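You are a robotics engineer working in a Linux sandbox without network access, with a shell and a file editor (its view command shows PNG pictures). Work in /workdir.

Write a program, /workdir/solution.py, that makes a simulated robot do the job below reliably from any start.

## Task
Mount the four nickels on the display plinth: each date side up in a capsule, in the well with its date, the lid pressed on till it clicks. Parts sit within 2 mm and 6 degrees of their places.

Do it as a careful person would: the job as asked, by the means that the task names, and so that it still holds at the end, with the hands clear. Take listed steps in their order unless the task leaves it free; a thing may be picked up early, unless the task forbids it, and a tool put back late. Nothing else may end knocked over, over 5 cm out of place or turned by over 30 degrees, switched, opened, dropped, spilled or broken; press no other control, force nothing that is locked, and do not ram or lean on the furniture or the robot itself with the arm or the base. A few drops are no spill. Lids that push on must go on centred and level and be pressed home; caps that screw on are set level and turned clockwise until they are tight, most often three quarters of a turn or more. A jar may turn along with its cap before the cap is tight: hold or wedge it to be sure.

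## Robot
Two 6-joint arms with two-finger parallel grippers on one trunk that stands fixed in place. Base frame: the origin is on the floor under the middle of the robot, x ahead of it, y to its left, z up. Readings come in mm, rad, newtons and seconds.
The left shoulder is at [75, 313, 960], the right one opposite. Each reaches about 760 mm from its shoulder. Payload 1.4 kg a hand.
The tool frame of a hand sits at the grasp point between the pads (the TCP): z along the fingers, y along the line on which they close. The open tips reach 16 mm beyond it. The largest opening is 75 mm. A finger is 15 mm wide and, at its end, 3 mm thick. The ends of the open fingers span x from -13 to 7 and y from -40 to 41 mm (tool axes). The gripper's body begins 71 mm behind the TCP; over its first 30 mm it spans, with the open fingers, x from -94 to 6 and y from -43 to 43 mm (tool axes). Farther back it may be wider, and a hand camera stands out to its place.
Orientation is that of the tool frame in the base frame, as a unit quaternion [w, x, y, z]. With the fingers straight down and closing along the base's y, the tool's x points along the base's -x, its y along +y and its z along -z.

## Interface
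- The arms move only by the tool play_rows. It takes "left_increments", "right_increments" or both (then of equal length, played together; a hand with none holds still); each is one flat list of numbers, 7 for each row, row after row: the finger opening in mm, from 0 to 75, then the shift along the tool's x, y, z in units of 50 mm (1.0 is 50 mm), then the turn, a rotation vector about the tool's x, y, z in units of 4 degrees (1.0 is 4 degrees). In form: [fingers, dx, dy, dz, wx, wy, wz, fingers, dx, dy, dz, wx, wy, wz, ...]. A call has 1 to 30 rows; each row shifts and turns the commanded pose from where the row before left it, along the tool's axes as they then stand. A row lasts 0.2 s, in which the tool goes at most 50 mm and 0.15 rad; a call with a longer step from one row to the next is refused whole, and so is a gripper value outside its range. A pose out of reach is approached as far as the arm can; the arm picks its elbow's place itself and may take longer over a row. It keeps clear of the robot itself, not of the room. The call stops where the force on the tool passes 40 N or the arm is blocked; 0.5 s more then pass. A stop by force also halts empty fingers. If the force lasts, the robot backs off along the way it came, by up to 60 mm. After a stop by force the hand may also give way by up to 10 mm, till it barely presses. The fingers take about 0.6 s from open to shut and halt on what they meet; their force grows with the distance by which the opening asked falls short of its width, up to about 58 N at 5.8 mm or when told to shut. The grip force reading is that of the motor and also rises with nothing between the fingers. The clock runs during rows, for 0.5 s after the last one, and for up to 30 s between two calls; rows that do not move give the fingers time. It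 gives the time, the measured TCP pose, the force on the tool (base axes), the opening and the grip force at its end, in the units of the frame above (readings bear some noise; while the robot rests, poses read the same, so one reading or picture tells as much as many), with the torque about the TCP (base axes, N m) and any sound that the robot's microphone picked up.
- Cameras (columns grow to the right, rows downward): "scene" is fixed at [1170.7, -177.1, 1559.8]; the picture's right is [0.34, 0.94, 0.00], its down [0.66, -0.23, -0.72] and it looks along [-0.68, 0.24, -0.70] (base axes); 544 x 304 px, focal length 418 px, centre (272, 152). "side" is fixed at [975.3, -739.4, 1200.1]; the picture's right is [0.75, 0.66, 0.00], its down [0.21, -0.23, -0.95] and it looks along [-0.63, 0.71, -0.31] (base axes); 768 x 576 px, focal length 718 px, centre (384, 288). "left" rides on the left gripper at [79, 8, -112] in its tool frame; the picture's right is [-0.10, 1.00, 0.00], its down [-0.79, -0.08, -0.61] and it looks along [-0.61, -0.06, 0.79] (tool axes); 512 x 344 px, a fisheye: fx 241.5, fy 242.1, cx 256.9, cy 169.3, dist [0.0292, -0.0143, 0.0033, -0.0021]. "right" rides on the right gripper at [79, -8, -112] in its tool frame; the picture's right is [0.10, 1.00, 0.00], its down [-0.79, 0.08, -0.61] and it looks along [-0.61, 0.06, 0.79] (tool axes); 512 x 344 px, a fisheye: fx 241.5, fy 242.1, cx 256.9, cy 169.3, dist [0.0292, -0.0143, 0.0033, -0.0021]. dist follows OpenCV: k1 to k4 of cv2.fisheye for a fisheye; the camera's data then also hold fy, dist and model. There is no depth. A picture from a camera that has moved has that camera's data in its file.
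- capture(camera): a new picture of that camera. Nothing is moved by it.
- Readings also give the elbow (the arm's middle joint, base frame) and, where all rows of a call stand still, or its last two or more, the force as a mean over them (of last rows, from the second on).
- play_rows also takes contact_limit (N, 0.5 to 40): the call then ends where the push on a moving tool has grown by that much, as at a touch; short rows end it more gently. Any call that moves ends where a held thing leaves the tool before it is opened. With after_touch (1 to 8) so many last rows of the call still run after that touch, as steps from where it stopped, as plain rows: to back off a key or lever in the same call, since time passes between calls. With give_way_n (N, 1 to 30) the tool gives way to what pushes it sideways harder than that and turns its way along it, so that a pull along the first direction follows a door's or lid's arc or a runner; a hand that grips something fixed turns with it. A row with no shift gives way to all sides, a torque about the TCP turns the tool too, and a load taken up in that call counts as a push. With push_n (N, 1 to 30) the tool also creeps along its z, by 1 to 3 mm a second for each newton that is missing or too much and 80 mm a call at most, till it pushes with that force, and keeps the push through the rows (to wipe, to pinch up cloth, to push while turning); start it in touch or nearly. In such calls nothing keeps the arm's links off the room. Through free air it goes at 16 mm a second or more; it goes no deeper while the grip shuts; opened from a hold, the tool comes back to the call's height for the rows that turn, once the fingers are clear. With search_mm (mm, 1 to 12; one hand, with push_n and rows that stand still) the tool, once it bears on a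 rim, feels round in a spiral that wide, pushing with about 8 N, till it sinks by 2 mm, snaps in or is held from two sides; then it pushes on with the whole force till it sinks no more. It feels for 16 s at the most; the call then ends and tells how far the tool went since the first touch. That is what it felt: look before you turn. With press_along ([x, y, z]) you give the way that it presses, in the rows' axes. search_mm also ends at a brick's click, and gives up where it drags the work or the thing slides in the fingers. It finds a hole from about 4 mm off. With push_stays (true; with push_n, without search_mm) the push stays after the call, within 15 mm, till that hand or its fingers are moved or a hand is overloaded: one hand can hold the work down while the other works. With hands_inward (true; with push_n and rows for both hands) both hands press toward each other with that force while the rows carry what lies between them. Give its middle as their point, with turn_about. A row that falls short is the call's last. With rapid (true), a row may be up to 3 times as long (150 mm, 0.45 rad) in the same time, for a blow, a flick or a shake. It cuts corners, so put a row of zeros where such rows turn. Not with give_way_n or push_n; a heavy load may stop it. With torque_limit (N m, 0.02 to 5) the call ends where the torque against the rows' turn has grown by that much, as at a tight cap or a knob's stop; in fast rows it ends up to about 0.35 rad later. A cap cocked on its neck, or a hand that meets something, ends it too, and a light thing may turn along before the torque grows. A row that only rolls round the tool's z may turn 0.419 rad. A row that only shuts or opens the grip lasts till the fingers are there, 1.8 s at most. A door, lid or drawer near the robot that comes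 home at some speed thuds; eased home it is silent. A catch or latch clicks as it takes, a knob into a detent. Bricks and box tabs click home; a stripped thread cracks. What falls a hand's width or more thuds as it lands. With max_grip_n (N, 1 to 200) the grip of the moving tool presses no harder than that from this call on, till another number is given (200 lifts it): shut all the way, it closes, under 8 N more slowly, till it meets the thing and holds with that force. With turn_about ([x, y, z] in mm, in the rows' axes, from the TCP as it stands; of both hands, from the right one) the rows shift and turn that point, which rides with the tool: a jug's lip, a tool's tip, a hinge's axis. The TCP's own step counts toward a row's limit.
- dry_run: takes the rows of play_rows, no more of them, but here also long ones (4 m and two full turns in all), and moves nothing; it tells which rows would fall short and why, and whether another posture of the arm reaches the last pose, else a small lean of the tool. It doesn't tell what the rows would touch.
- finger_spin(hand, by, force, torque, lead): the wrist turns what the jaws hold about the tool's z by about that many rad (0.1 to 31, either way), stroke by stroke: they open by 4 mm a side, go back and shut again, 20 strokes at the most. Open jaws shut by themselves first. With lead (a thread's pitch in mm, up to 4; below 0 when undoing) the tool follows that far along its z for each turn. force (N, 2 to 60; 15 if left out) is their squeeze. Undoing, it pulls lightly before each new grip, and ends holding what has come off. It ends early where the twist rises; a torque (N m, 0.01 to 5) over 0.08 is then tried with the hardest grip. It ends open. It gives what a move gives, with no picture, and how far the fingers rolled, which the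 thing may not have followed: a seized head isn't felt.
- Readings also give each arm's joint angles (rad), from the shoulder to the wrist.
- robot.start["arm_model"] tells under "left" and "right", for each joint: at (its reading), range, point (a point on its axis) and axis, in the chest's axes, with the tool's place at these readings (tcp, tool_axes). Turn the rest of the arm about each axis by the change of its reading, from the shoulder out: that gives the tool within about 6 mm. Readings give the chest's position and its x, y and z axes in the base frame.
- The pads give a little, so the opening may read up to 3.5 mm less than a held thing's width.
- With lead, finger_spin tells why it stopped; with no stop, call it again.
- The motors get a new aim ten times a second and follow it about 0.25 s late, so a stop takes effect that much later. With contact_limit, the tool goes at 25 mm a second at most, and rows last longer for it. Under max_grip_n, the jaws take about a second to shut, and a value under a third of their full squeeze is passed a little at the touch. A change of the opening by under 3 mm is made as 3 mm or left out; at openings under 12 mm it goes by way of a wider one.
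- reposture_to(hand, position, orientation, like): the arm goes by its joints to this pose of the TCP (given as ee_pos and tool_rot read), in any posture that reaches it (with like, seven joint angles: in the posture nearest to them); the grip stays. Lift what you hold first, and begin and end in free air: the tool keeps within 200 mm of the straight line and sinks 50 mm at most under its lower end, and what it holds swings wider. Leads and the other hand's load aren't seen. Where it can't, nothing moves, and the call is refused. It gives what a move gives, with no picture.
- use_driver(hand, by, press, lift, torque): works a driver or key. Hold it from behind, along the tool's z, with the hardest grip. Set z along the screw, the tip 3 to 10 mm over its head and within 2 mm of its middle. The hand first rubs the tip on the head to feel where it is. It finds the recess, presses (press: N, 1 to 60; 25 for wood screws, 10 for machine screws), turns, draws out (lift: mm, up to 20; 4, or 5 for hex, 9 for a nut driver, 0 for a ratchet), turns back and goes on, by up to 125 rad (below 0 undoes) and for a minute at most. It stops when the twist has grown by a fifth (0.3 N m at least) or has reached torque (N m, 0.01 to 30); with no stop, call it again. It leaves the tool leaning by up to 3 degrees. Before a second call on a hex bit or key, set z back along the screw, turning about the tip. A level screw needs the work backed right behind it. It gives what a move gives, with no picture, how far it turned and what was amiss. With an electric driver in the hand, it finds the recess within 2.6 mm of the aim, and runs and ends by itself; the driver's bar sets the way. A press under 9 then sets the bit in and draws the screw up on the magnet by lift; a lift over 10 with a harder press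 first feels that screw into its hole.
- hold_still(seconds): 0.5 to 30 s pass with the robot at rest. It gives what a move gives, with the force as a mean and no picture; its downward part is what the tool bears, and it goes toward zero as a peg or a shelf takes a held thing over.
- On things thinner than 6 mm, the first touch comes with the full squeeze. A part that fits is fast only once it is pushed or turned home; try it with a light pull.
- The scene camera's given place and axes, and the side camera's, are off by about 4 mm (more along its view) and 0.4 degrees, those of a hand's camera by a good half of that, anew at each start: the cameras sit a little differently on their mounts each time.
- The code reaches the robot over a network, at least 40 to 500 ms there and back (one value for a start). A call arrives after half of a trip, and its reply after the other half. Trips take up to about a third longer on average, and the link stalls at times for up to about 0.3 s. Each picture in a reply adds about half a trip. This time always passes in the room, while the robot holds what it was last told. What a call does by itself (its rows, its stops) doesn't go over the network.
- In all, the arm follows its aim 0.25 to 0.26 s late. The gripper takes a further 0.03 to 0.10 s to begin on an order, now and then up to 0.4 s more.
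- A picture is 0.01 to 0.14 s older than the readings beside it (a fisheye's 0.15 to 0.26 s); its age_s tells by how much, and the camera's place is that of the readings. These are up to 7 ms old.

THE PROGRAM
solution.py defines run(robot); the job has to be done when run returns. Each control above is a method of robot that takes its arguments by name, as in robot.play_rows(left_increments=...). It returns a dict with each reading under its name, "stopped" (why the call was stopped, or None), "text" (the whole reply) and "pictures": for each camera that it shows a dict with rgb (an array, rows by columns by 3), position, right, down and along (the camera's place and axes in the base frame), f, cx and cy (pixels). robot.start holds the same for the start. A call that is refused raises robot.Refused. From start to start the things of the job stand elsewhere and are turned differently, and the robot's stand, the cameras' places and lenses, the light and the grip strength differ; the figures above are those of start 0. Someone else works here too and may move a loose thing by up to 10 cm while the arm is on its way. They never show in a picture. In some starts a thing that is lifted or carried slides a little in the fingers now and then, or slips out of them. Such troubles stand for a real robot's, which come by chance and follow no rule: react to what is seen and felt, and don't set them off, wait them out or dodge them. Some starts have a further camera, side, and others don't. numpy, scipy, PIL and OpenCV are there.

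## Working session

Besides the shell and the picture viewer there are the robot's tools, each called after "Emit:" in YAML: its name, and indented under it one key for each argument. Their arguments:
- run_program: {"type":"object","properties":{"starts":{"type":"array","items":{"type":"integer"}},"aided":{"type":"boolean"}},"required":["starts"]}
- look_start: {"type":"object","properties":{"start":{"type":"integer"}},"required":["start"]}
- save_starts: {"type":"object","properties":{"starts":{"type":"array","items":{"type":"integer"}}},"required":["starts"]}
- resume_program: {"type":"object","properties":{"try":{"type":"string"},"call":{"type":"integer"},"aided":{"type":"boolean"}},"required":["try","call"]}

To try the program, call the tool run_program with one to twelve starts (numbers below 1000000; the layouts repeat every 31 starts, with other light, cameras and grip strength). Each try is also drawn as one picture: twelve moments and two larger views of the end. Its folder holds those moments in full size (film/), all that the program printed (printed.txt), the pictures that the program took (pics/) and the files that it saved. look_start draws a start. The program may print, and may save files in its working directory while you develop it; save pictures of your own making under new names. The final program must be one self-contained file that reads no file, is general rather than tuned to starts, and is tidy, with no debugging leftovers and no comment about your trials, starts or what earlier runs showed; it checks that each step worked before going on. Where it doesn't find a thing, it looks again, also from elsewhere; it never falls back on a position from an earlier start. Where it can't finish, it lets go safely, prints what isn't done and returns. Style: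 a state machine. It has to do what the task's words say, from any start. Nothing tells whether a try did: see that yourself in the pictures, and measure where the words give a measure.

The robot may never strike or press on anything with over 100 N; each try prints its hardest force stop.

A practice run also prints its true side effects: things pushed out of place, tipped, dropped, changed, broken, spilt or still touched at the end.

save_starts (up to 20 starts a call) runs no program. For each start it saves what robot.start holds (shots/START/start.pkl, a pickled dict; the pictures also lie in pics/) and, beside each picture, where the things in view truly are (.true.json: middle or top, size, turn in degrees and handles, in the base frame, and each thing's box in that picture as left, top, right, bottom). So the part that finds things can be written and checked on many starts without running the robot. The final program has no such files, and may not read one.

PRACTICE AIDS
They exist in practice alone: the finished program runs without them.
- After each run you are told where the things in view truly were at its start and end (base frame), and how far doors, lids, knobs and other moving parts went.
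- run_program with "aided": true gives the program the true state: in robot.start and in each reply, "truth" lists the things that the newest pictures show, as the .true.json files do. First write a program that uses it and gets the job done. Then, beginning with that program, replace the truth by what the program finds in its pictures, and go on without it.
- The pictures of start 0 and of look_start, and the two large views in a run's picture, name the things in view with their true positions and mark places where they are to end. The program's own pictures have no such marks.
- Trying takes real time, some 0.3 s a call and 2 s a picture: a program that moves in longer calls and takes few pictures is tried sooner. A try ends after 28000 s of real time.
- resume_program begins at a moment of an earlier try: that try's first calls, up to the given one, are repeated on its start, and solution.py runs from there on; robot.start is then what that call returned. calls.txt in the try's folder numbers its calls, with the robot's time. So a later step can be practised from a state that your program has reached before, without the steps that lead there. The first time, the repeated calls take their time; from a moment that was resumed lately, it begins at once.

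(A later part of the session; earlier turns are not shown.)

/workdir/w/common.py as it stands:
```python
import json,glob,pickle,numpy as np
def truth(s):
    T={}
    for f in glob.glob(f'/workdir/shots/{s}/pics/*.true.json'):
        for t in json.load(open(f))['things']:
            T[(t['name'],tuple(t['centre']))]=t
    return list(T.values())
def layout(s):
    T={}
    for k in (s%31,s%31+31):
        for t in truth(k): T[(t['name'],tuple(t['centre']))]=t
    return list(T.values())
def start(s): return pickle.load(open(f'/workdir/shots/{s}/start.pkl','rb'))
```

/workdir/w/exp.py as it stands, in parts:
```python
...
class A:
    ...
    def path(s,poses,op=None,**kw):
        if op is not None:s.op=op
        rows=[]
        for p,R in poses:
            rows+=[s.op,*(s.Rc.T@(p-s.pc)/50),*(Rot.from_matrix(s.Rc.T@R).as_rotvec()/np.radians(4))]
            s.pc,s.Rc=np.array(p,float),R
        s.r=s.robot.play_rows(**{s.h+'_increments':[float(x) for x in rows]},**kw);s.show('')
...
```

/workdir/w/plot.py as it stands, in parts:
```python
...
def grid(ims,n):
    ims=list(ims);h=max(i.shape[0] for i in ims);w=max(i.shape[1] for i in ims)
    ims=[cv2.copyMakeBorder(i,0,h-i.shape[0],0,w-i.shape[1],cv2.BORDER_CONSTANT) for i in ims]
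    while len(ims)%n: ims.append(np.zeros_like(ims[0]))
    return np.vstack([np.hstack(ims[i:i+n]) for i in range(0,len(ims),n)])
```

View /workdir/w/m.png

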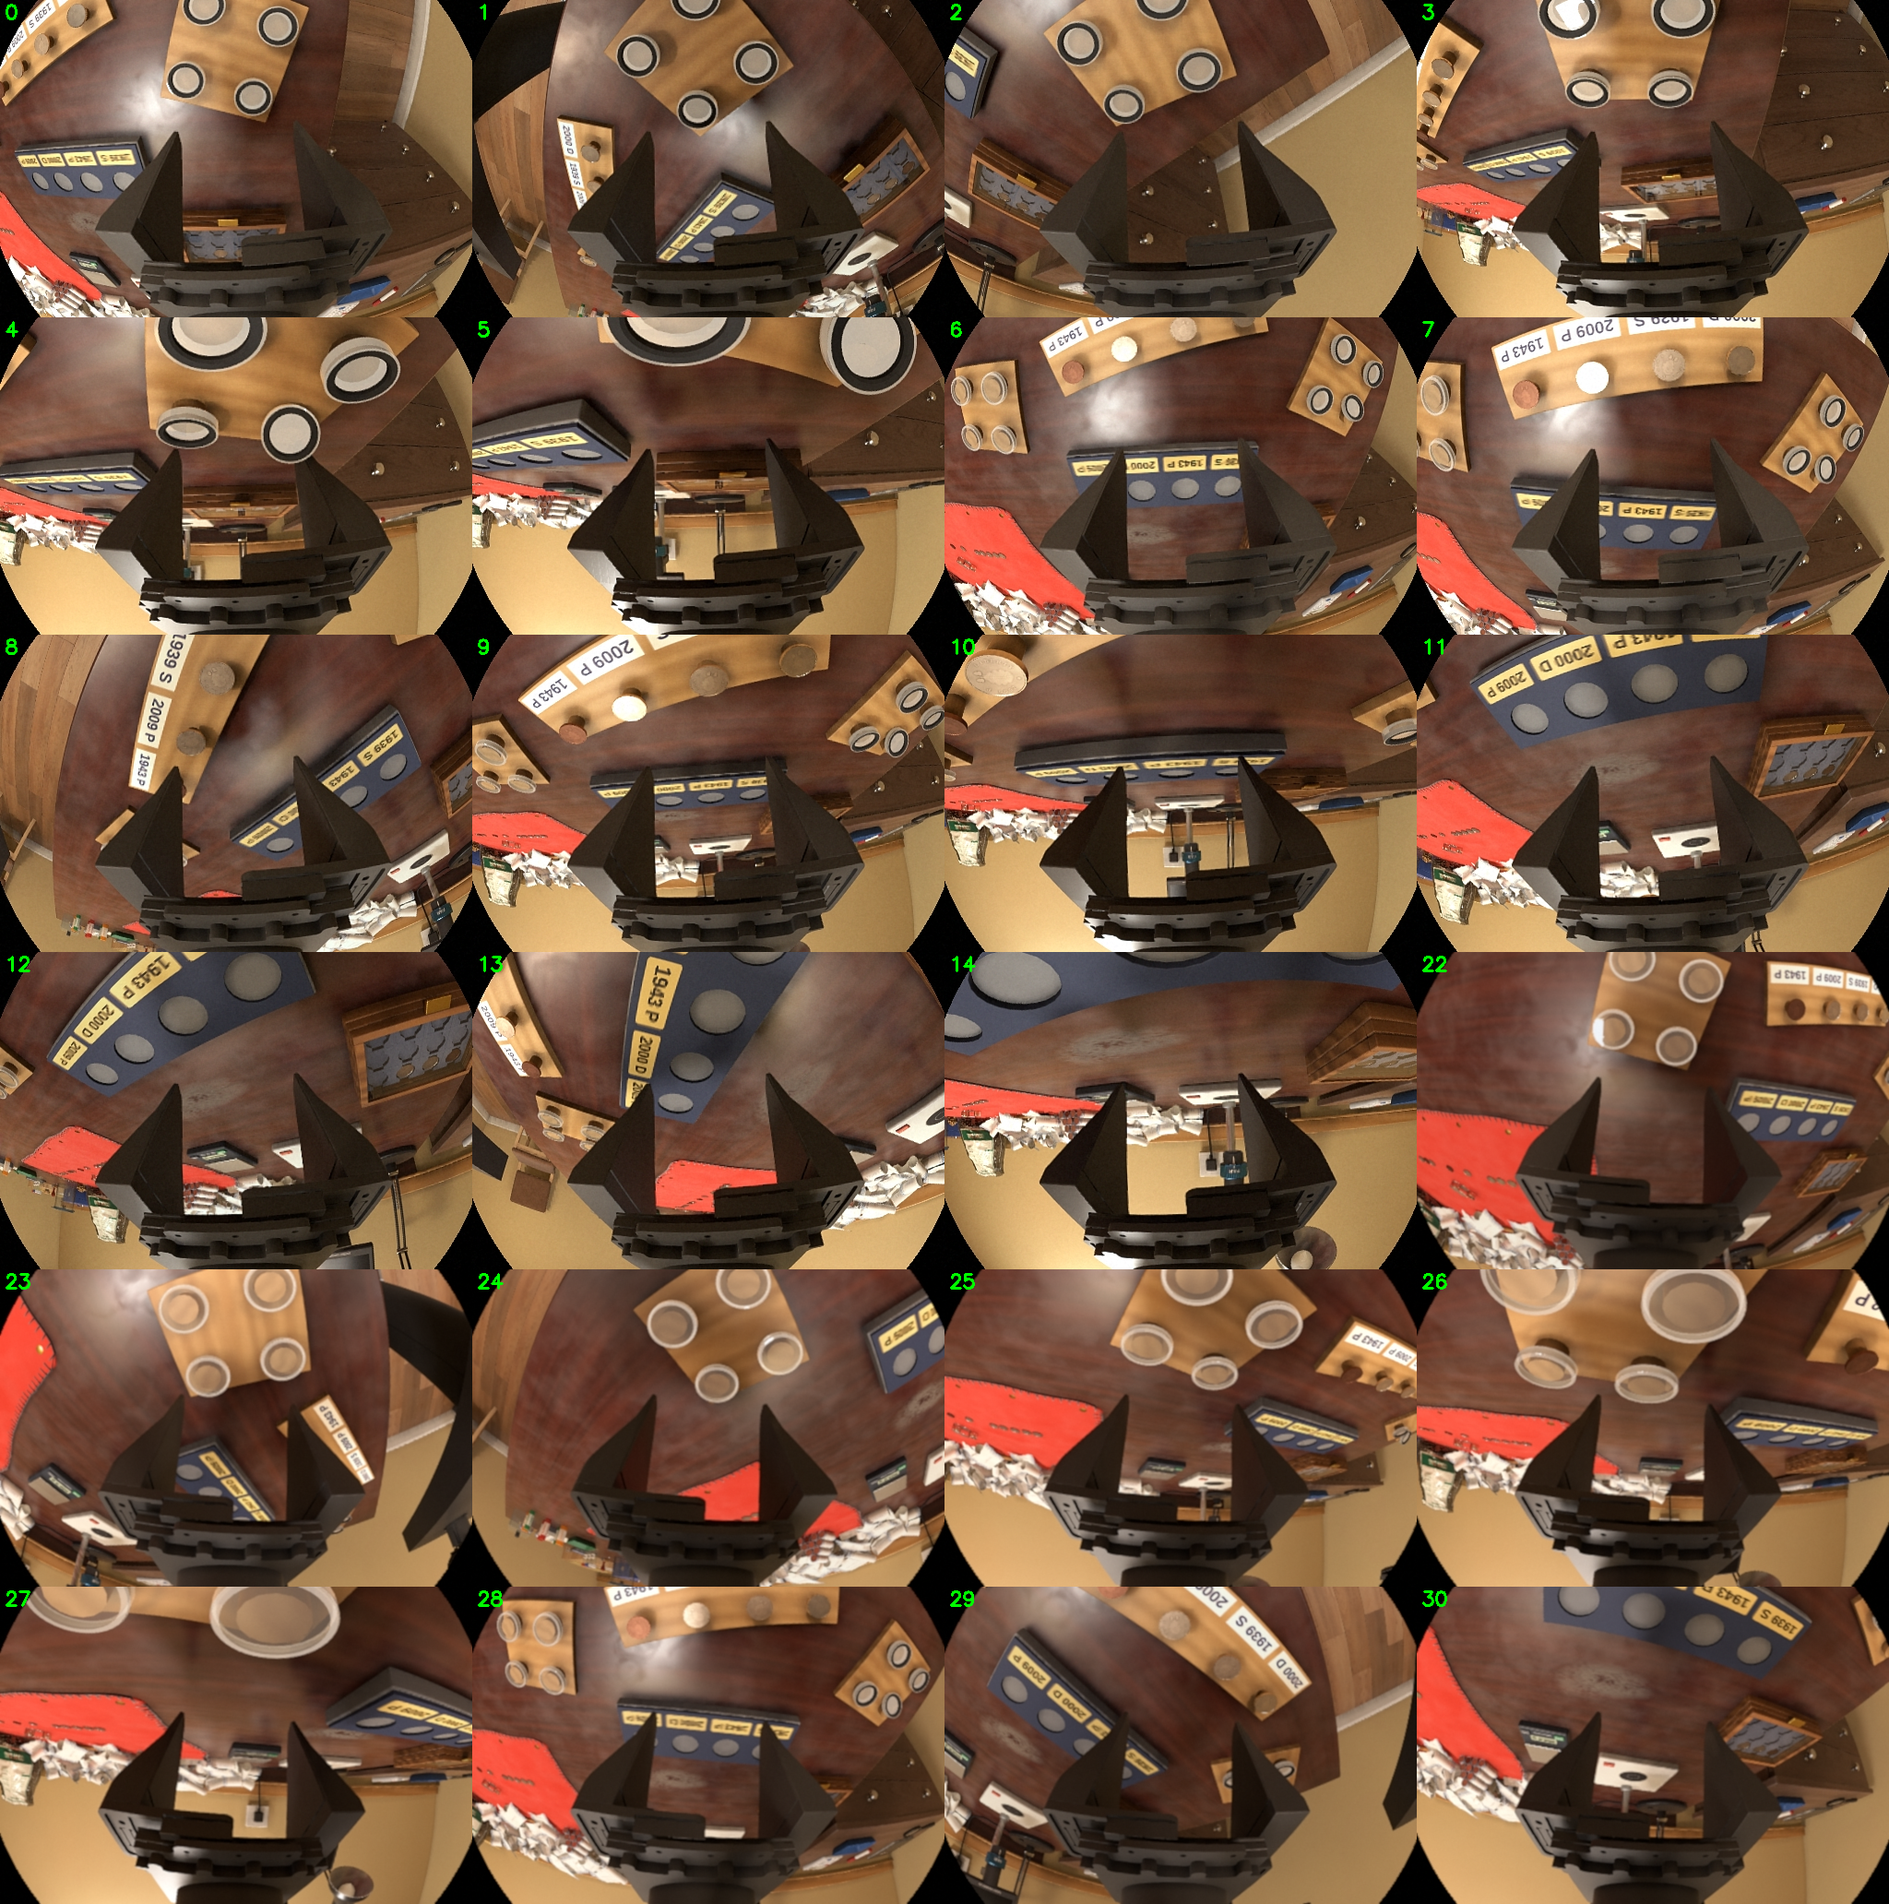

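```bash
cd /workdir && python3 -c "
import sys; sys.path.insert(0,'w')
from plot import *
import pickle
log=pickle.load(open('runs/008_start1/log.pkl','rb'))
P=[l['r']['pictures'][l['c']]['rgb'][:,:,::-1].copy() for l in log if l['kind']=='pic']
z=lambda i,x,y:cv2.resize(P[i][y:y+170,x:x+300],None,fx=3.1,fy=3.1,interpolation=cv2.INTER_CUBIC)
cv2.imwrite('w/m.png',grid([z(4,150,0),z(5,170,0),z(14,0,0),z(13,130,0),z(26,80,0),z(10,0,0)],2))
"
```

```text
(no output)
```

View /workdir/w/m.png

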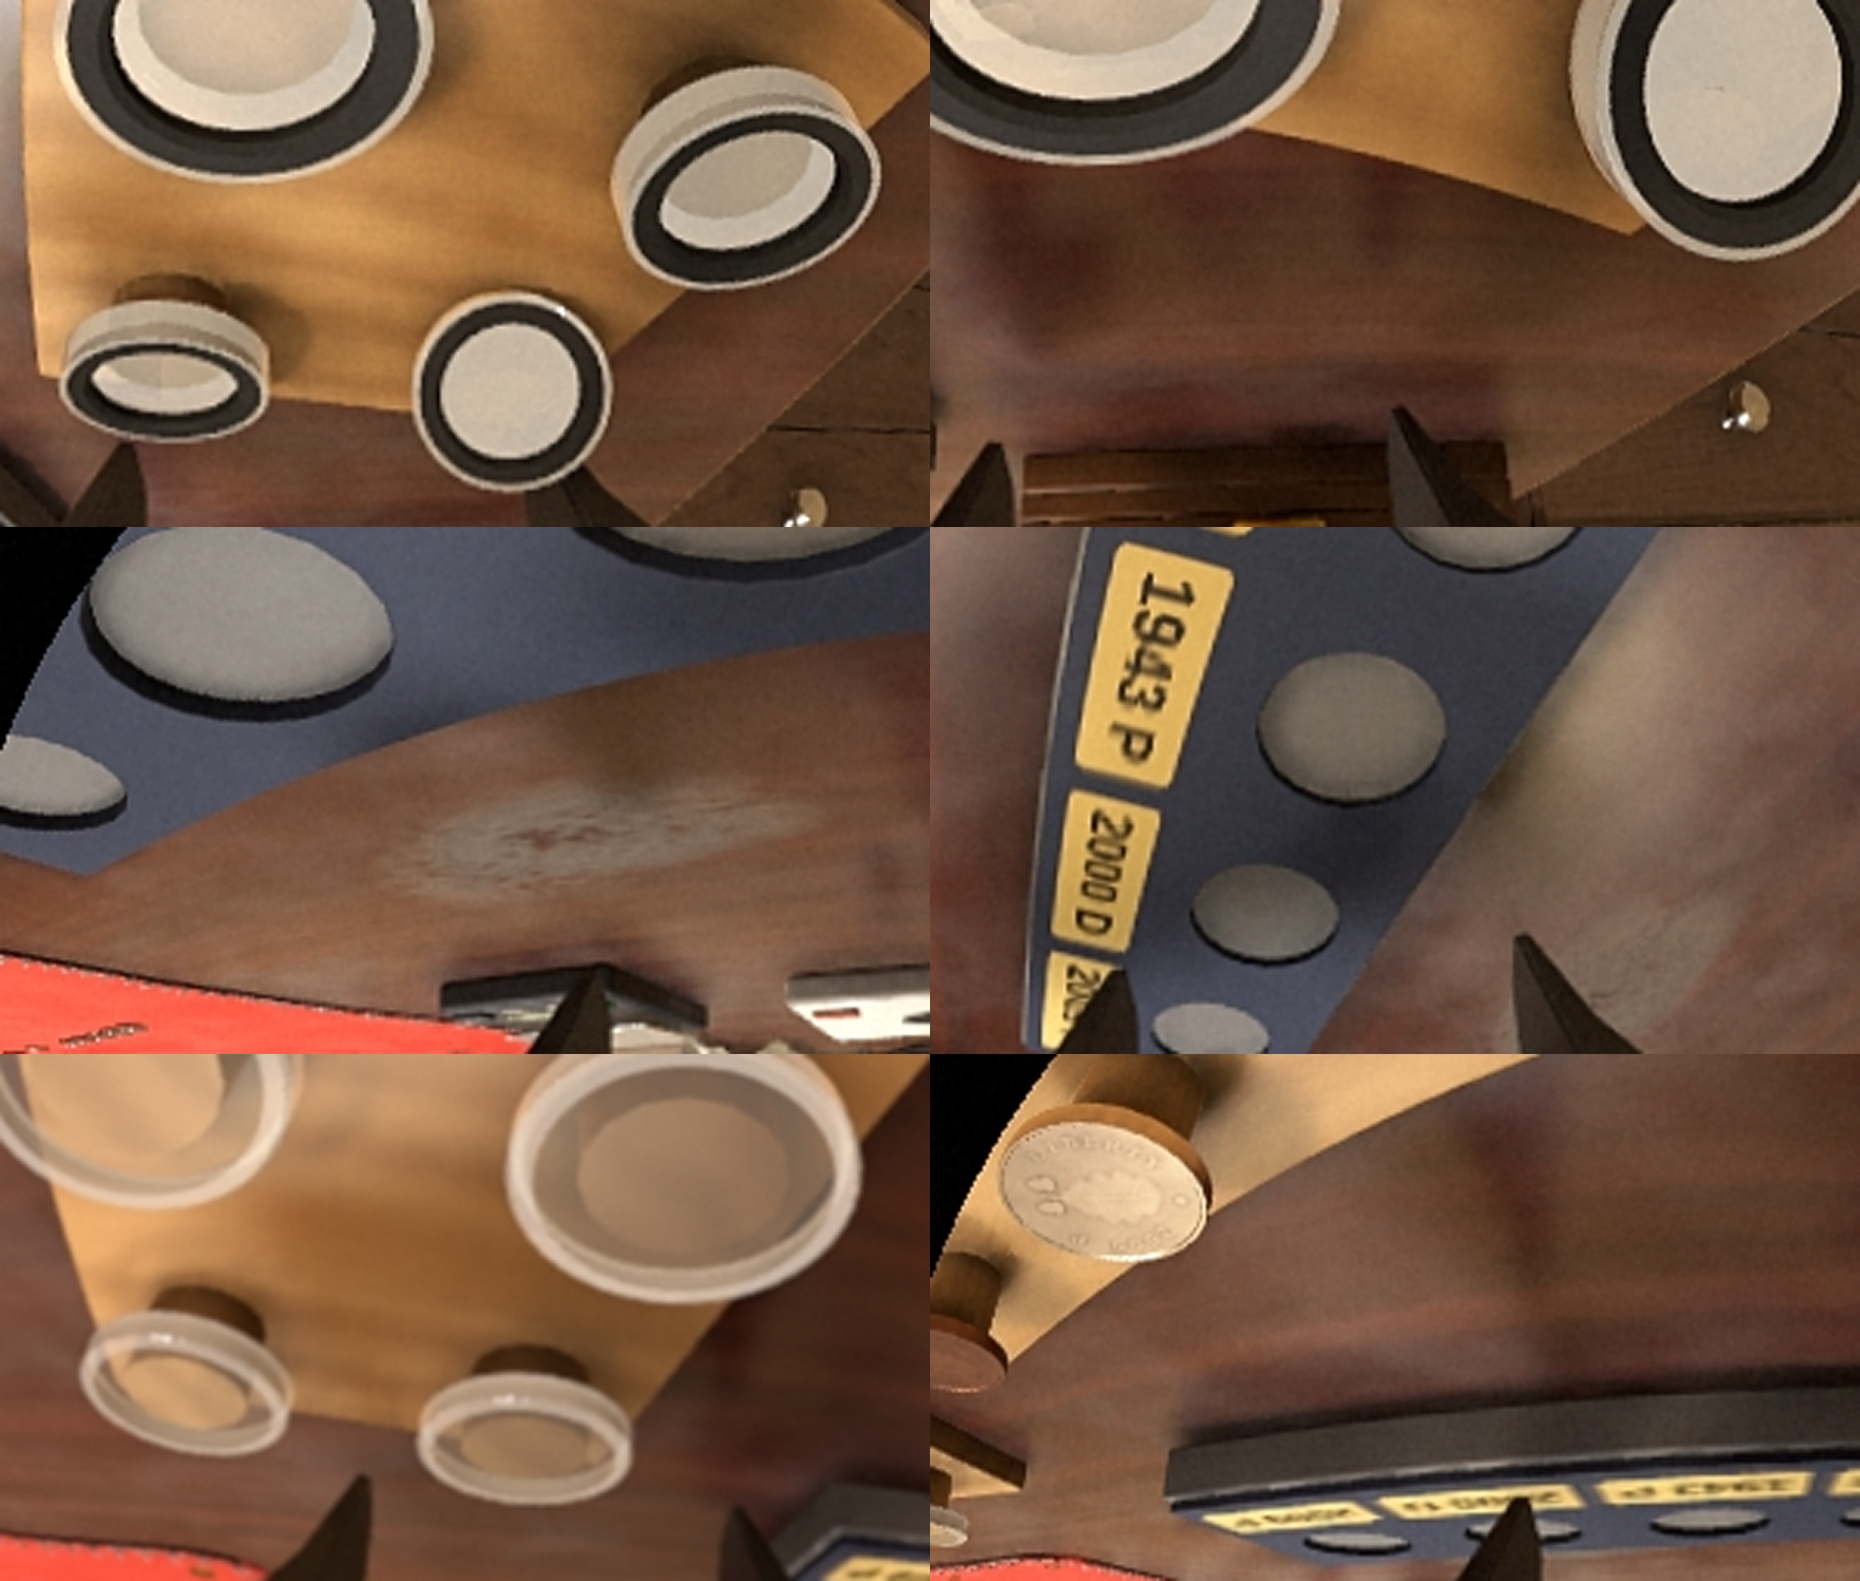

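```bash
cd /workdir && cat > w/v0.py <<'E'
# measuring tool: multi-view edge fit with free shape parameters
import cv2,numpy as np,pickle
from scipy.spatial.transform import Rotation as Rot
from scipy.optimize import least_squares
def proj(pic,X):
    if 'dist' in pic:
        r=np.hypot(X[...,0],X[...,1])+1e-9;t=np.arctan2(r,X[...,2]);k=pic['dist'];t2=t*t
        s=t*(1+t2*(k[0]+t2*(k[1]+t2*(k[2]+t2*k[3]))))/r
        return np.stack([pic['f']*s*X[...,0]+pic['cx'],pic['fy']*s*X[...,1]+pic['cy']],-1)-.5
    return np.stack([pic['f']*X[...,0]/X[...,2]+pic['cx'],pic['f']*X[...,1]/X[...,2]+pic['cy']],-1)-.5
def campose(pic):
    return Rot.from_matrix(np.array([pic['right'],pic['down'],pic['along']]).T).as_matrix(),np.array(pic['position'],float)
def Rz(a): return Rot.from_euler('z',a).as_matrix()
def rect(cx,cy,w,h,z,n=(30,14),m=1.5):
    P=[];N=[]
    for s in(-1,1):
        for t in np.linspace(-1,1,n[0]):P.append([cx+t*(w/2-m),cy+s*h/2,z]);N.append([0,s,0])
        for t in np.linspace(-1,1,n[1]):P.append([cx+s*w/2,cy+t*(h/2-m),z]);N.append([s,0,0])
    return np.array(P,float),np.array(N,float)
def circ(cx,cy,r,z,n=48):
    a=np.arange(n)*2*np.pi/n;N=np.c_[np.cos(a),np.sin(a),0*a]
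    return N*r+[cx,cy,z],N
def rectify(pic,R,c,z,xr,yr,s):
    X,Y=np.meshgrid(np.arange(*xr,1/s),np.arange(yr[1],yr[0],-1/s))
    uv=proj(pic,(np.stack([X,Y,0*X+z],-1)-c)@R).astype(np.float32)
    return cv2.remap(pic['rgb'][:,:,::-1],uv[...,0],uv[...,1],cv2.INTER_CUBIC)
def pics(run):
    log=pickle.load(open(f'/workdir/runs/{run}/log.pkl','rb'))
    if isinstance(log,tuple):log=log[0]
    return [l for l in log if l['kind']=='pic']
E
python3 -c "
import sys; sys.path.insert(0,'w')
from v0 import *
from plot import *
from common import *
L=pics('008_start1');P=[l['r']['pictures'][l['c']] for l in L]
T={t['name']:t for t in truth(1)}
def rc(pic,n,z,xr,yr,s=4):
    t=T[n];B=Rz(np.radians(t['yaw']));R,c=campose(pic)
    im=rectify(pic,B.T@R,B.T@(c-np.r_[t['centre'][:2],0]),z,xr,yr,s)
    for x in np.arange(-200,200,25):cv2.line(im,(int((x-xr[0])*s),0),(int((x-xr[0])*s),2000),(0,255,0))
    for y in np.arange(-200,200,25):cv2.line(im,(0,int((yr[1]-y)*s)),(2000,int((yr[1]-y)*s)),(0,255,0))
    return im
S=start(1)['pictures']
ims=[rc(S['side'],'display plinth',778,(-120,120),(-55,55)),rc(P[11],'display plinth',778,(-120,120),(-55,55)),rc(S['side'],'find board',766,(-120,120),(-55,55)),rc(P[7],'find board',766,(-120,120),(-55,55)),rc(S['side'],'lid board',766,(-120,120),(-70,70)),rc(P[22],'lid board',766,(-120,120),(-70,70))]
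cv2.imwrite('w/m.png',grid(ims,2))
"
```

```text
(no output)
```

View /workdir/w/m.png

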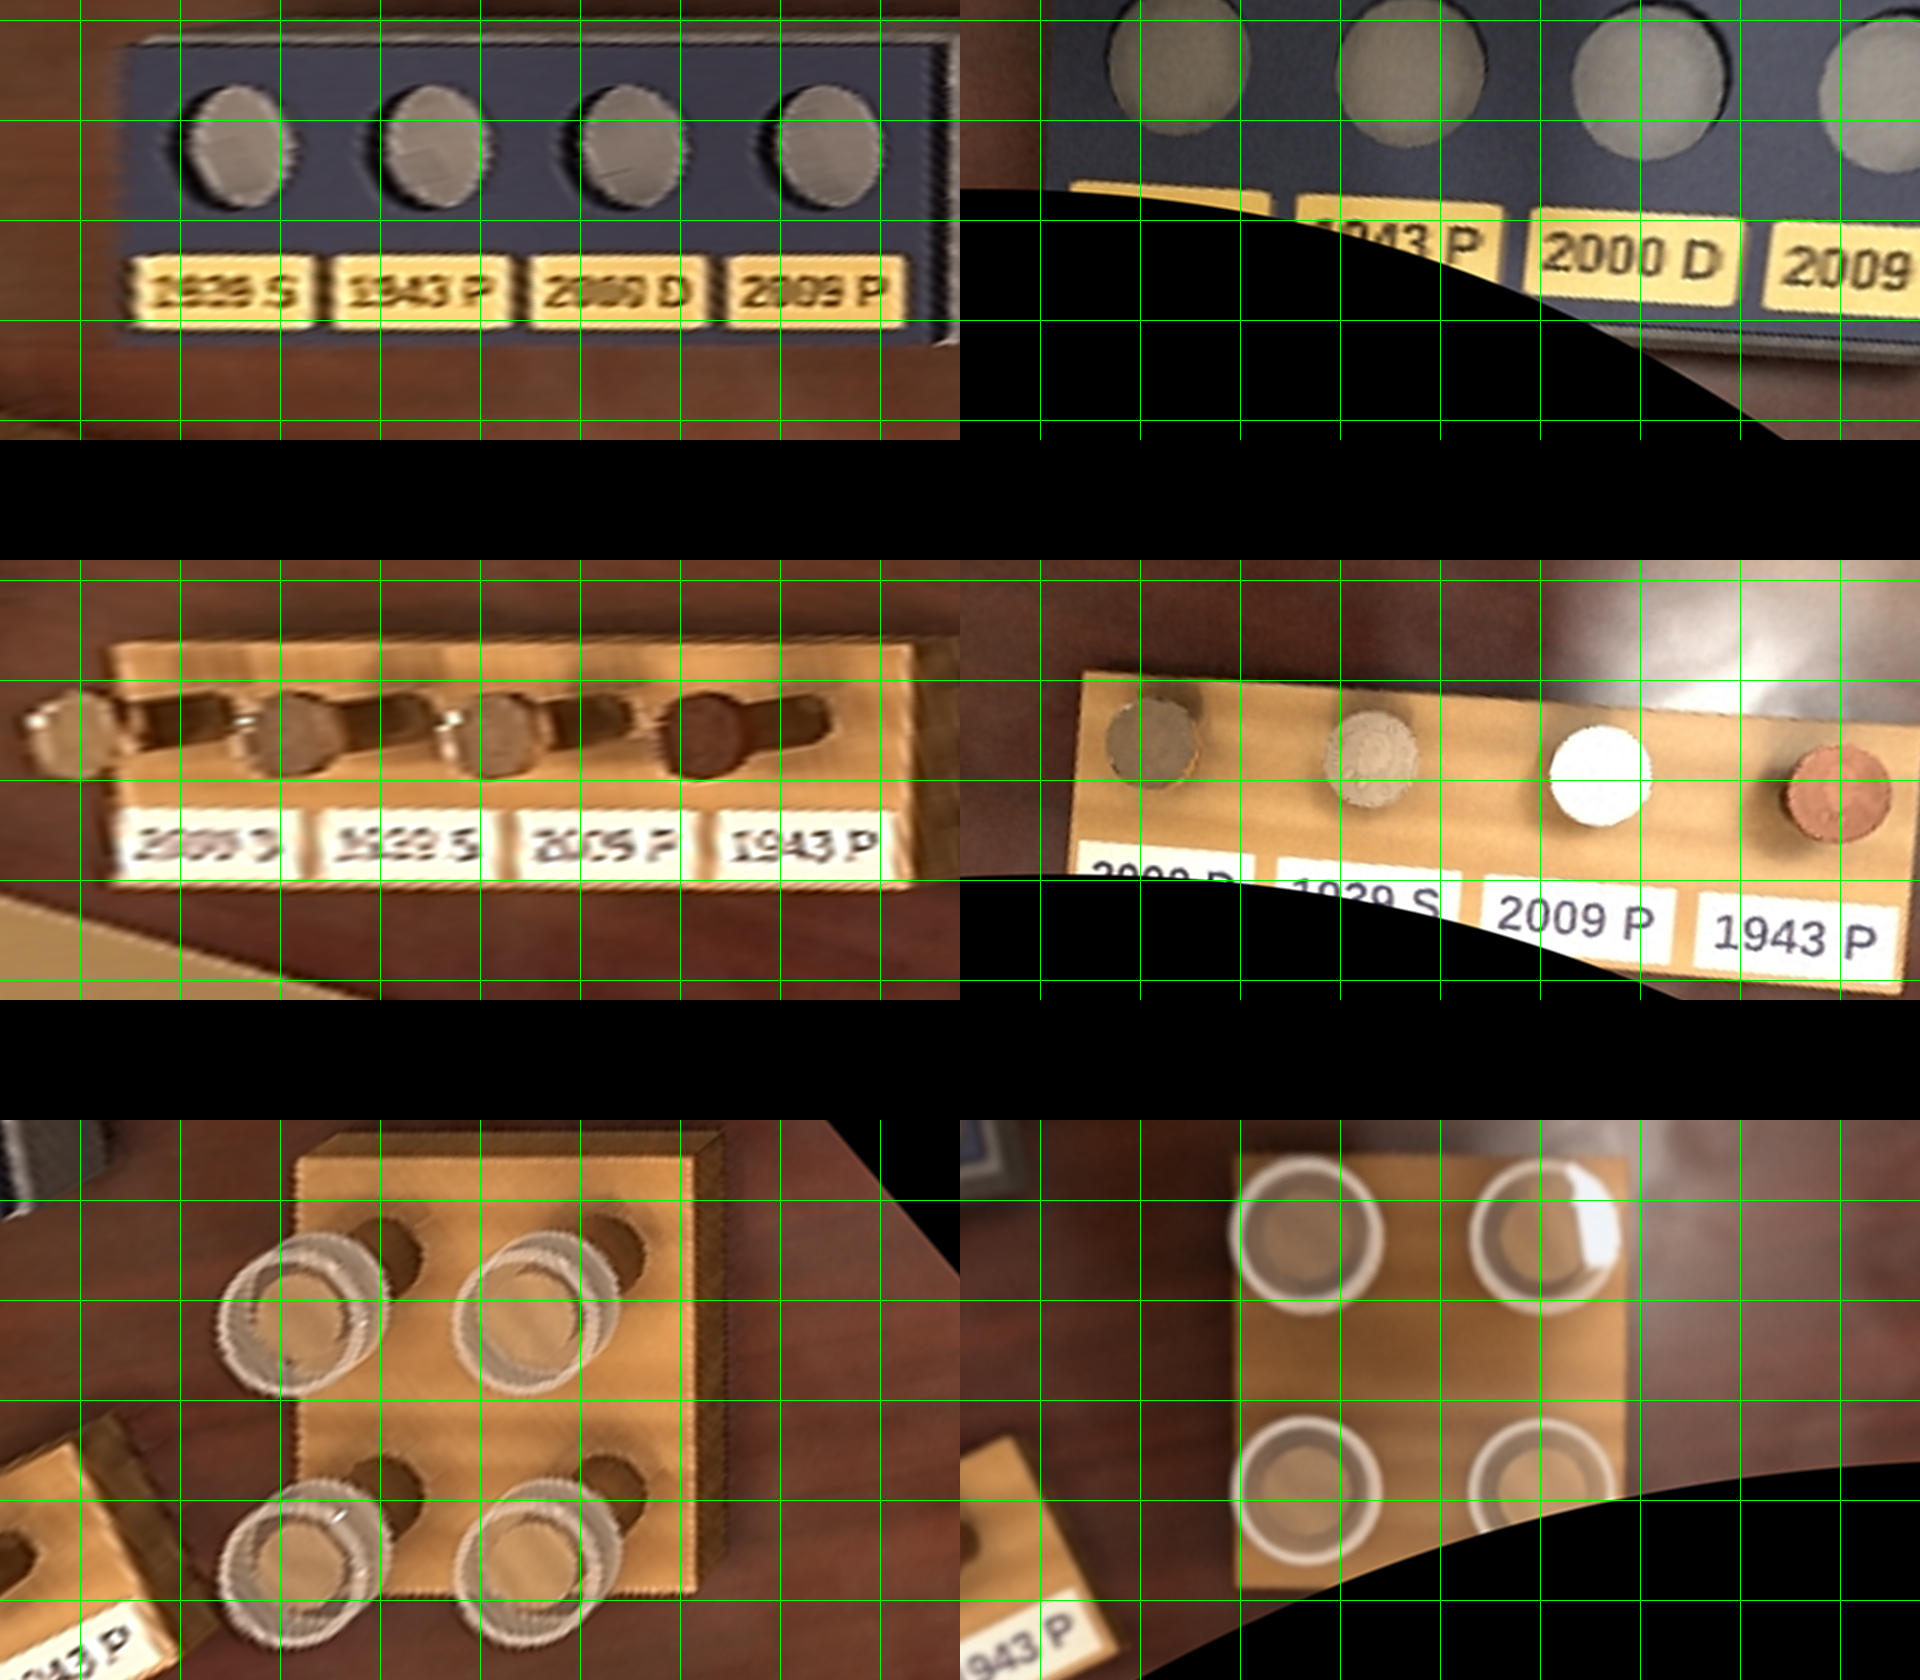

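```bash
cd /workdir && cat > w/v1.py <<'E'
from v0 import *
RED=(1,0,0);BLUE=(0,0,1);YEL=(.7,.7,-1.4);GREY=(.33,.34,.33);DARK=(-.33,-.34,-.33);CLEAR=(-.4,0,1.2)
G0=dict(
 plinth=dict(lw=45,lh=18,ly=-24,wy=12,wr=16.5,wd=2.5,tw=208,th=78),
 find=dict(lw=46,lh=18,ly=-19,z=766,py=12,cr=10.6,cz=781),
 caps=dict(z=766,px=28,py=30,ri=11.5,ro=14.5,cz=783,d=2.4,R=15.5),
 lids=dict(z=766,px=28,py=30,R=17.5,cz=783,h=4))
def model(kind,g):
    E=[]
    def add(PN,w,k,side=0): E.append((PN[0],PN[1],np.tile(w,(len(PN[0]),1)),np.full(len(PN[0]),k),np.full(len(PN[0]),side)))
    occ=[]
    if kind=='plinth':
        for x in(-75,-25,25,75):
            add(rect(x,g['ly'],g['lw'],g['lh'],778,(20,7),2.5),RED,0)
            add(circ(x,g['wy'],g['wr'],778),RED,1,1);add(circ(x,g['wy'],g['wr'],778-g['wd']),RED,2,-1)
    if kind=='find':
        for x in(-75,-25,25,75):
            add(rect(x,g['ly'],g['lw'],g['lh'],g['z'],(20,7),2),BLUE,0)
            add(circ(x,g['py'],g['cr'],g['cz']),CLEAR,2,-1)
            occ.append((x,g['py'],11.5,778,781))
        P,N=rect(0,0,200,62,g['z'],(80,24));m=P[:,1]>-7;add((P[m],N[m]),YEL,1)
    if kind in('caps','lids'):
        add(rect(0,0,100,110,g['z'],(40,44)),YEL,0)
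        for x in(-1,1):
            for y in(-1,1):
                a,b=x*g['px'],y*g['py']
                if kind=='caps':
                    add(circ(a,b,g['ri'],g['cz']),GREY,1,1);add(circ(a,b,g['ri'],g['cz']-g['d']),GREY,1,-1)
                    add(circ(a,b,g['ro'],g['cz']),DARK,2,1)
                    add(circ(a,b,g['R'],777),BLUE,3,1)
                    occ.append((a,b,16.5,777,783))
                else:
                    add(circ(a,b,g['R'],g['cz']),BLUE,1,-1);add(circ(a,b,g['R'],g['cz']-g['h']),BLUE,1,1)
                    occ.append((a,b,18.5,779,783))
    return [np.concatenate(x) for x in zip(*E)],occ
def fingermask(pic,h,op):
    # camera in tool frame
    s=1 if h=='left' else -1
    Rt=Rot.from_matrix(np.array([[-.1*s,1,0],[-.79,-.08*s,-.61],[-.61,-.06*s,.79]]).T).as_matrix();ct=np.array([79,8*s,-112.])
    m=np.zeros(pic['rgb'].shape[:2],np.uint8)
    for sg in(-1,1):
        V=np.array([[x,sg*(op/2+y),z] for z,xs,ys in((17,(-4,4),(0,3)),(-5,(-13,7),(0,10)),(-62,(-45,7),(0,32))) for x in xs for y in ys],float)
        V=np.concatenate([V*t+np.roll(V,k,0)*(1-t) for t in(.25,.5,1) for k in(4,8)])
        cv2.fillConvexPoly(m,cv2.convexHull(proj(pic,(V-ct)@Rt).astype(np.int32)),1)
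    m[235:]=1
    m|=(cv2.blur(pic['rgb'].max(2),(3,3))<6).astype(np.uint8)
    return cv2.dilate(m,np.ones((9,9),np.uint8))
def measure(pic,img,mask,R,c,E,occ,L):
    P,N,W,K,S=E
    uv=proj(pic,(P-c)@R);T=np.cross([0,0,1],N)
    t=proj(pic,(P+.1*T-c)@R)-uv;t/=np.linalg.norm(t,axis=1)[:,None]
    n=np.c_[-t[:,1],t[:,0]];n*=np.sign(((proj(pic,(P+.1*N-c)@R)-uv)*n).sum(1))[:,None]
    H,Wd=mask.shape
    ok=(uv[:,0]>3)&(uv[:,0]<Wd-4)&(uv[:,1]>3)&(uv[:,1]<H-4)
    ok[ok]&=mask[uv[ok,1].astype(int),uv[ok,0].astype(int)]==0
    v=c-P;ok&=(v*N).sum(1)*S>=0
    for x,y,r,z0,z1 in occ:
        for z in(z0,z1):
            q=P+v*((z-P[:,2])/v[:,2])[:,None];ok&=~((P[:,2]<770)&(np.hypot(q[:,0]-x,q[:,1]-y)<r+1))
    s=np.arange(-L-1,L+1.01,.5);q=(uv[:,None]+s[None,:,None]*n[:,None]).astype(np.float32)
    F=(cv2.remap(img,q[...,0],q[...,1],cv2.INTER_LINEAR,borderMode=cv2.BORDER_REPLICATE)*W[:,None]).sum(2)
    g=F[:,:-2]-F[:,2:];s=s[1:-1]
    pk=(g[:,1:-1]>=g[:,:-2])&(g[:,1:-1]>g[:,2:]);sc=np.where(pk,g[:,1:-1],0)*np.exp(-.5*(s[1:-1]/L)**2)
    i=sc.argmax(1)+1;r=np.arange(len(i));a,b,d=g[r,i-1],g[r,i],g[r,i+1]
    off=s[i]+.25*(a-d)/np.minimum(a-2*b+d,-1e-6)
    vis=ok.copy();ok&=sc.max(1)>3
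    return ok,uv+off[:,None]*n,n,b,vis
def moved(R,c,x):
    D=Rot.from_rotvec(x[3:6]/150).as_matrix();o=np.array([0,0,775.]);return D@R,D@(c-o)+o+x[:3]
def fit(pic,mask,R,c,kind,g,Ls=(14,10,7,5,3,2,2)):
    E,occ=model(kind,g);img=cv2.GaussianBlur(pic['rgb'].astype(np.float32),(0,0),.7);dil=np.zeros(4)
    for L in Ls:
        ok,m,n,b,vis=measure(pic,img,mask,R,c,E,occ,L)
        if ok.sum()<30:return None
        P,K,m,n=E[0][ok],E[3][ok],m[ok],n[ok];w0=np.minimum(b[ok]/15,1)
        for it in range(5):
            def res(x):
                a,d=moved(R,c,x);return((proj(pic,(P-d)@a)-m)*n).sum(1)
            r0=res(np.zeros(6));Jc=np.c_[np.array([(res(e*.01)-r0)/.01 for e in np.eye(6)]).T,np.eye(4)[K]];r=r0+dil[K]
            w=w0/(1+(r/max(.35,L*.2))**2)
            pr=np.r_[np.full(6,.02*L),np.full(4,3.*L**2)]
            x=-np.linalg.solve(Jc.T@(Jc*w[:,None])+np.diag(pr),Jc.T@(w*r)+np.r_[np.zeros(6),pr[6:]*dil])
            R,c=moved(R,c,x);dil+=x[6:]
    return dict(R=R,c=c,dil=dil,ok=ok,m=m,n=n,r=r,w=w,score=(np.abs(r)<.7).sum(),vis=vis.sum())
def show(pic,f,s=2):
    im=cv2.resize(pic['rgb'][:,:,::-1],None,fx=s,fy=s,interpolation=cv2.INTER_CUBIC)
    for m,r in zip(f['m'],f['r']): cv2.circle(im,tuple(((m+.5)*s-.5).round().astype(int)),1,(0,255,0) if abs(r)<.7 else(255,0,255),-1)
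    return im
E
cat > w/cal.py <<'E'
import sys;sys.path.insert(0,'/workdir/w')
from v1 import *
from plot import *
from common import *
np.set_printoptions(precision=2,suppress=True,linewidth=200)
L=pics('008_start1');T={t['name']:t for t in truth(1)}
names=dict(plinth='display plinth',find='find board',caps='capsule board',lids='lid board')
use=dict(plinth=[6,7,11,12,13,14,15,28,29,30,31,32],find=[0,6,7,8,9,28,29,15],caps=[0,1,2,3],lids=[22,23,24,25,26,6,7,28])
rng=np.random.default_rng(0);out={};ims=[]
for kind in use:
    out[kind]=[]
    for i in use[kind]:
        l=L[i];pic=l['r']['pictures'][l['c']];t=T[names[kind]];B=Rz(np.radians(t['yaw']));R,c=campose(pic)
        R,c=B.T@R,B.T@(c-np.r_[t['centre'][:2],0]);mask=fingermask(pic,l['c'],l['last'][l['c']+'_opening'])
        F=[]
        for k in range(25):
            D=Rot.from_rotvec(rng.normal(0,.045,3)).as_matrix()
            f=fit(pic,mask,D@R,c+rng.normal(0,5,3),kind,G0[kind])
            if f:F.append(f)
        f=max(F,key=lambda f:f['score']);f['pic']=pic;f['mask']=mask;out[kind].append(f)
        print(kind,i,f['score'],f['vis'],sum(g['score']>.9*f['score'] for g in F),'dc',B@(f['c']-c),'rot',B@np.degrees(Rot.from_matrix(f['R']@R.T).as_rotvec()),f['dil'],np.median(np.abs(f['r'])).round(2))
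        ims.append(show(pic,f,1)[:240])
pickle.dump(out,open('/workdir/w/cal.pkl','wb'))
cv2.imwrite('/workdir/w/m.png',grid(ims,4))
E
time python3 w/cal.py
```

```text
plinth 6 256 258 5 dc [ 8.67  0.39 -6.09] rot [2.84 0.56 4.52] [ 0.14 -0.26 -0.37  0.  ] 0.18
plinth 7 171 171 3 dc [15.82  0.21 -1.66] rot [3.54 2.82 4.7 ] [-0.08  0.13  0.    0.  ] 0.17
plinth 11 327 346 1 dc [ -0.98   1.01 -15.98] rot [2.85 4.28 4.47] [ 0.12 -0.56 -0.61  0.  ] 0.17
plinth 12 314 345 14 dc [ 1.45 -3.42 -2.19] rot [0.91 2.38 4.45] [ 0.1  -0.41 -0.51  0.  ] 0.15
plinth 13 178 218 2 dc [-14.45 -39.74 -13.41] rot [3.68 4.83 4.81] [ 0.09 -0.34 -0.34  0.  ] 0.22
plinth 14 62 74 13 dc [10.31 -0.59 -1.91] rot [-0.76  5.6   3.54] [ 0.   -0.08 -0.04  0.  ] 0.21
plinth 15 305 305 8 dc [ 6.81 -3.69 -4.82] rot [2.1  1.45 4.22] [ 0.13 -0.19 -0.36  0.  ] 0.15
plinth 28 266 266 8 dc [-2.43 -7.04  2.62] rot [-0.8   1.62  0.56] [ 0.24 -0.16 -0.37  0.  ] 0.18
plinth 29 263 276 9 dc [  2.34 -10.1    3.33] rot [-1.18  1.65  0.4 ] [ 0.35 -0.16 -0.37  0.  ] 0.14
plinth 30 251 261 6 dc [-5.5  -8.39  1.2 ] rot [-0.91  1.88  1.16] [ 0.3  -0.49 -0.55  0.  ] 0.16
plinth 31 333 371 7 dc [-2.91 -9.76  0.58] rot [-0.84  1.77  1.01] [ 0.38 -0.43 -0.46  0.  ] 0.18
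plinth 32 252 269 9 dc [  1.24 -14.52  -2.2 ] rot [-0.52  0.97  0.74] [ 0.24 -0.36 -0.46  0.  ] 0.2
find 0 177 229 7 dc [-19.6  -14.93   3.91] rot [ 3.41 -5.94  4.81] [-0.16  0.01 -0.03  0.  ] 0.15
find 6 214 264 10 dc [ 5.42 -3.81 -5.77] rot [ 3.89 -0.53  5.03] [-0.23  0.37 -0.36  0.  ] 0.2
find 7 273 361 3 dc [11.93  0.07 -6.87] rot [3.65 0.97 4.85] [-0.55  0.39 -0.17  0.  ] 0.28
find 8 225 261 4 dc [ 2.58  1.26 -5.36] rot [3.17 1.16 5.18] [-0.42  0.11 -0.17  0.  ] 0.18
find 9 128 269 2 dc [32.42 -3.52 13.31] rot [-0.69 11.    4.65] [ 0.48 -0.02 -0.03  0.  ] 0.2
find 28 202 248 11 dc [ 2.4  -7.64  2.83] rot [-0.81  2.76  1.07] [-0.18  0.11 -0.15  0.  ] 0.14
find 29 257 310 12 dc [  6.72 -10.11  -0.29] rot [-0.87  2.35  0.85] [-0.11  0.2  -0.3   0.  ] 0.17
find 15 285 339 11 dc [ -5.89 -11.1   -6.49] rot [ 2.86 -1.6   4.77] [-0.04  0.2  -0.29  0.  ] 0.14
caps 0 418 420 19 dc [ 8.82 -6.87 -0.28] rot [1.97 2.78 4.99] [ 0.34 -0.56 -0.3  -0.12] 0.13
caps 1 386 389 9 dc [-1.71 -0.9  -0.26] rot [2.52 2.44 5.32] [ 0.37 -0.61 -0.33 -0.24] 0.15
caps 2 368 371 15 dc [13.67 -0.47 -3.73] rot [0.76 2.89 4.87] [ 0.42 -0.65 -0.31 -0.35] 0.18
caps 3 289 308 15 dc [ 4.26 -4.74 -2.1 ] rot [-0.05  3.49  5.27] [ 0.57 -0.64 -0.45 -0.33] 0.26
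lids 22 256 256 19 dc [-0.4  -4.11  6.44] rot [0.68 2.13 0.46] [0.36 0.04 0.   0.  ] 0.11
lids 23 272 272 17 dc [ 4.22 -8.18  2.89] rot [-0.35  2.15  0.12] [ 0.39 -0.2   0.    0.  ] 0.14
lids 24 255 257 17 dc [-1.42  0.34  6.16] rot [1.47 2.33 0.61] [ 0.4  -0.03  0.    0.  ] 0.15
lids 25 217 237 11 dc [-2.13 -7.02  1.47] rot [-0.3   2.32  0.6 ] [0.37 0.15 0.   0.  ] 0.18
lids 26 155 196 13 dc [-2.56 -7.26  0.33] rot [-0.24  2.34  0.89] [0.28 0.27 0.   0.  ] 0.27
lids 6 277 309 1 dc [16.55  0.58 -1.5 ] rot [3.27 2.3  4.12] [0.14 0.08 0.   0.  ] 0.24
lids 7 144 174 2 dc [21.54  6.78 -3.7 ] rot [2.78 3.05 2.95] [-0.03  0.08  0.    0.  ] 0.22
lids 28 267 305 11 dc [ 2.94 -7.53  5.57] rot [-0.43  2.72  0.29] [0.23 0.07 0.   0.  ] 0.21
real	0m24.249s
user	0m22.558s
sys	0m1.088s
```

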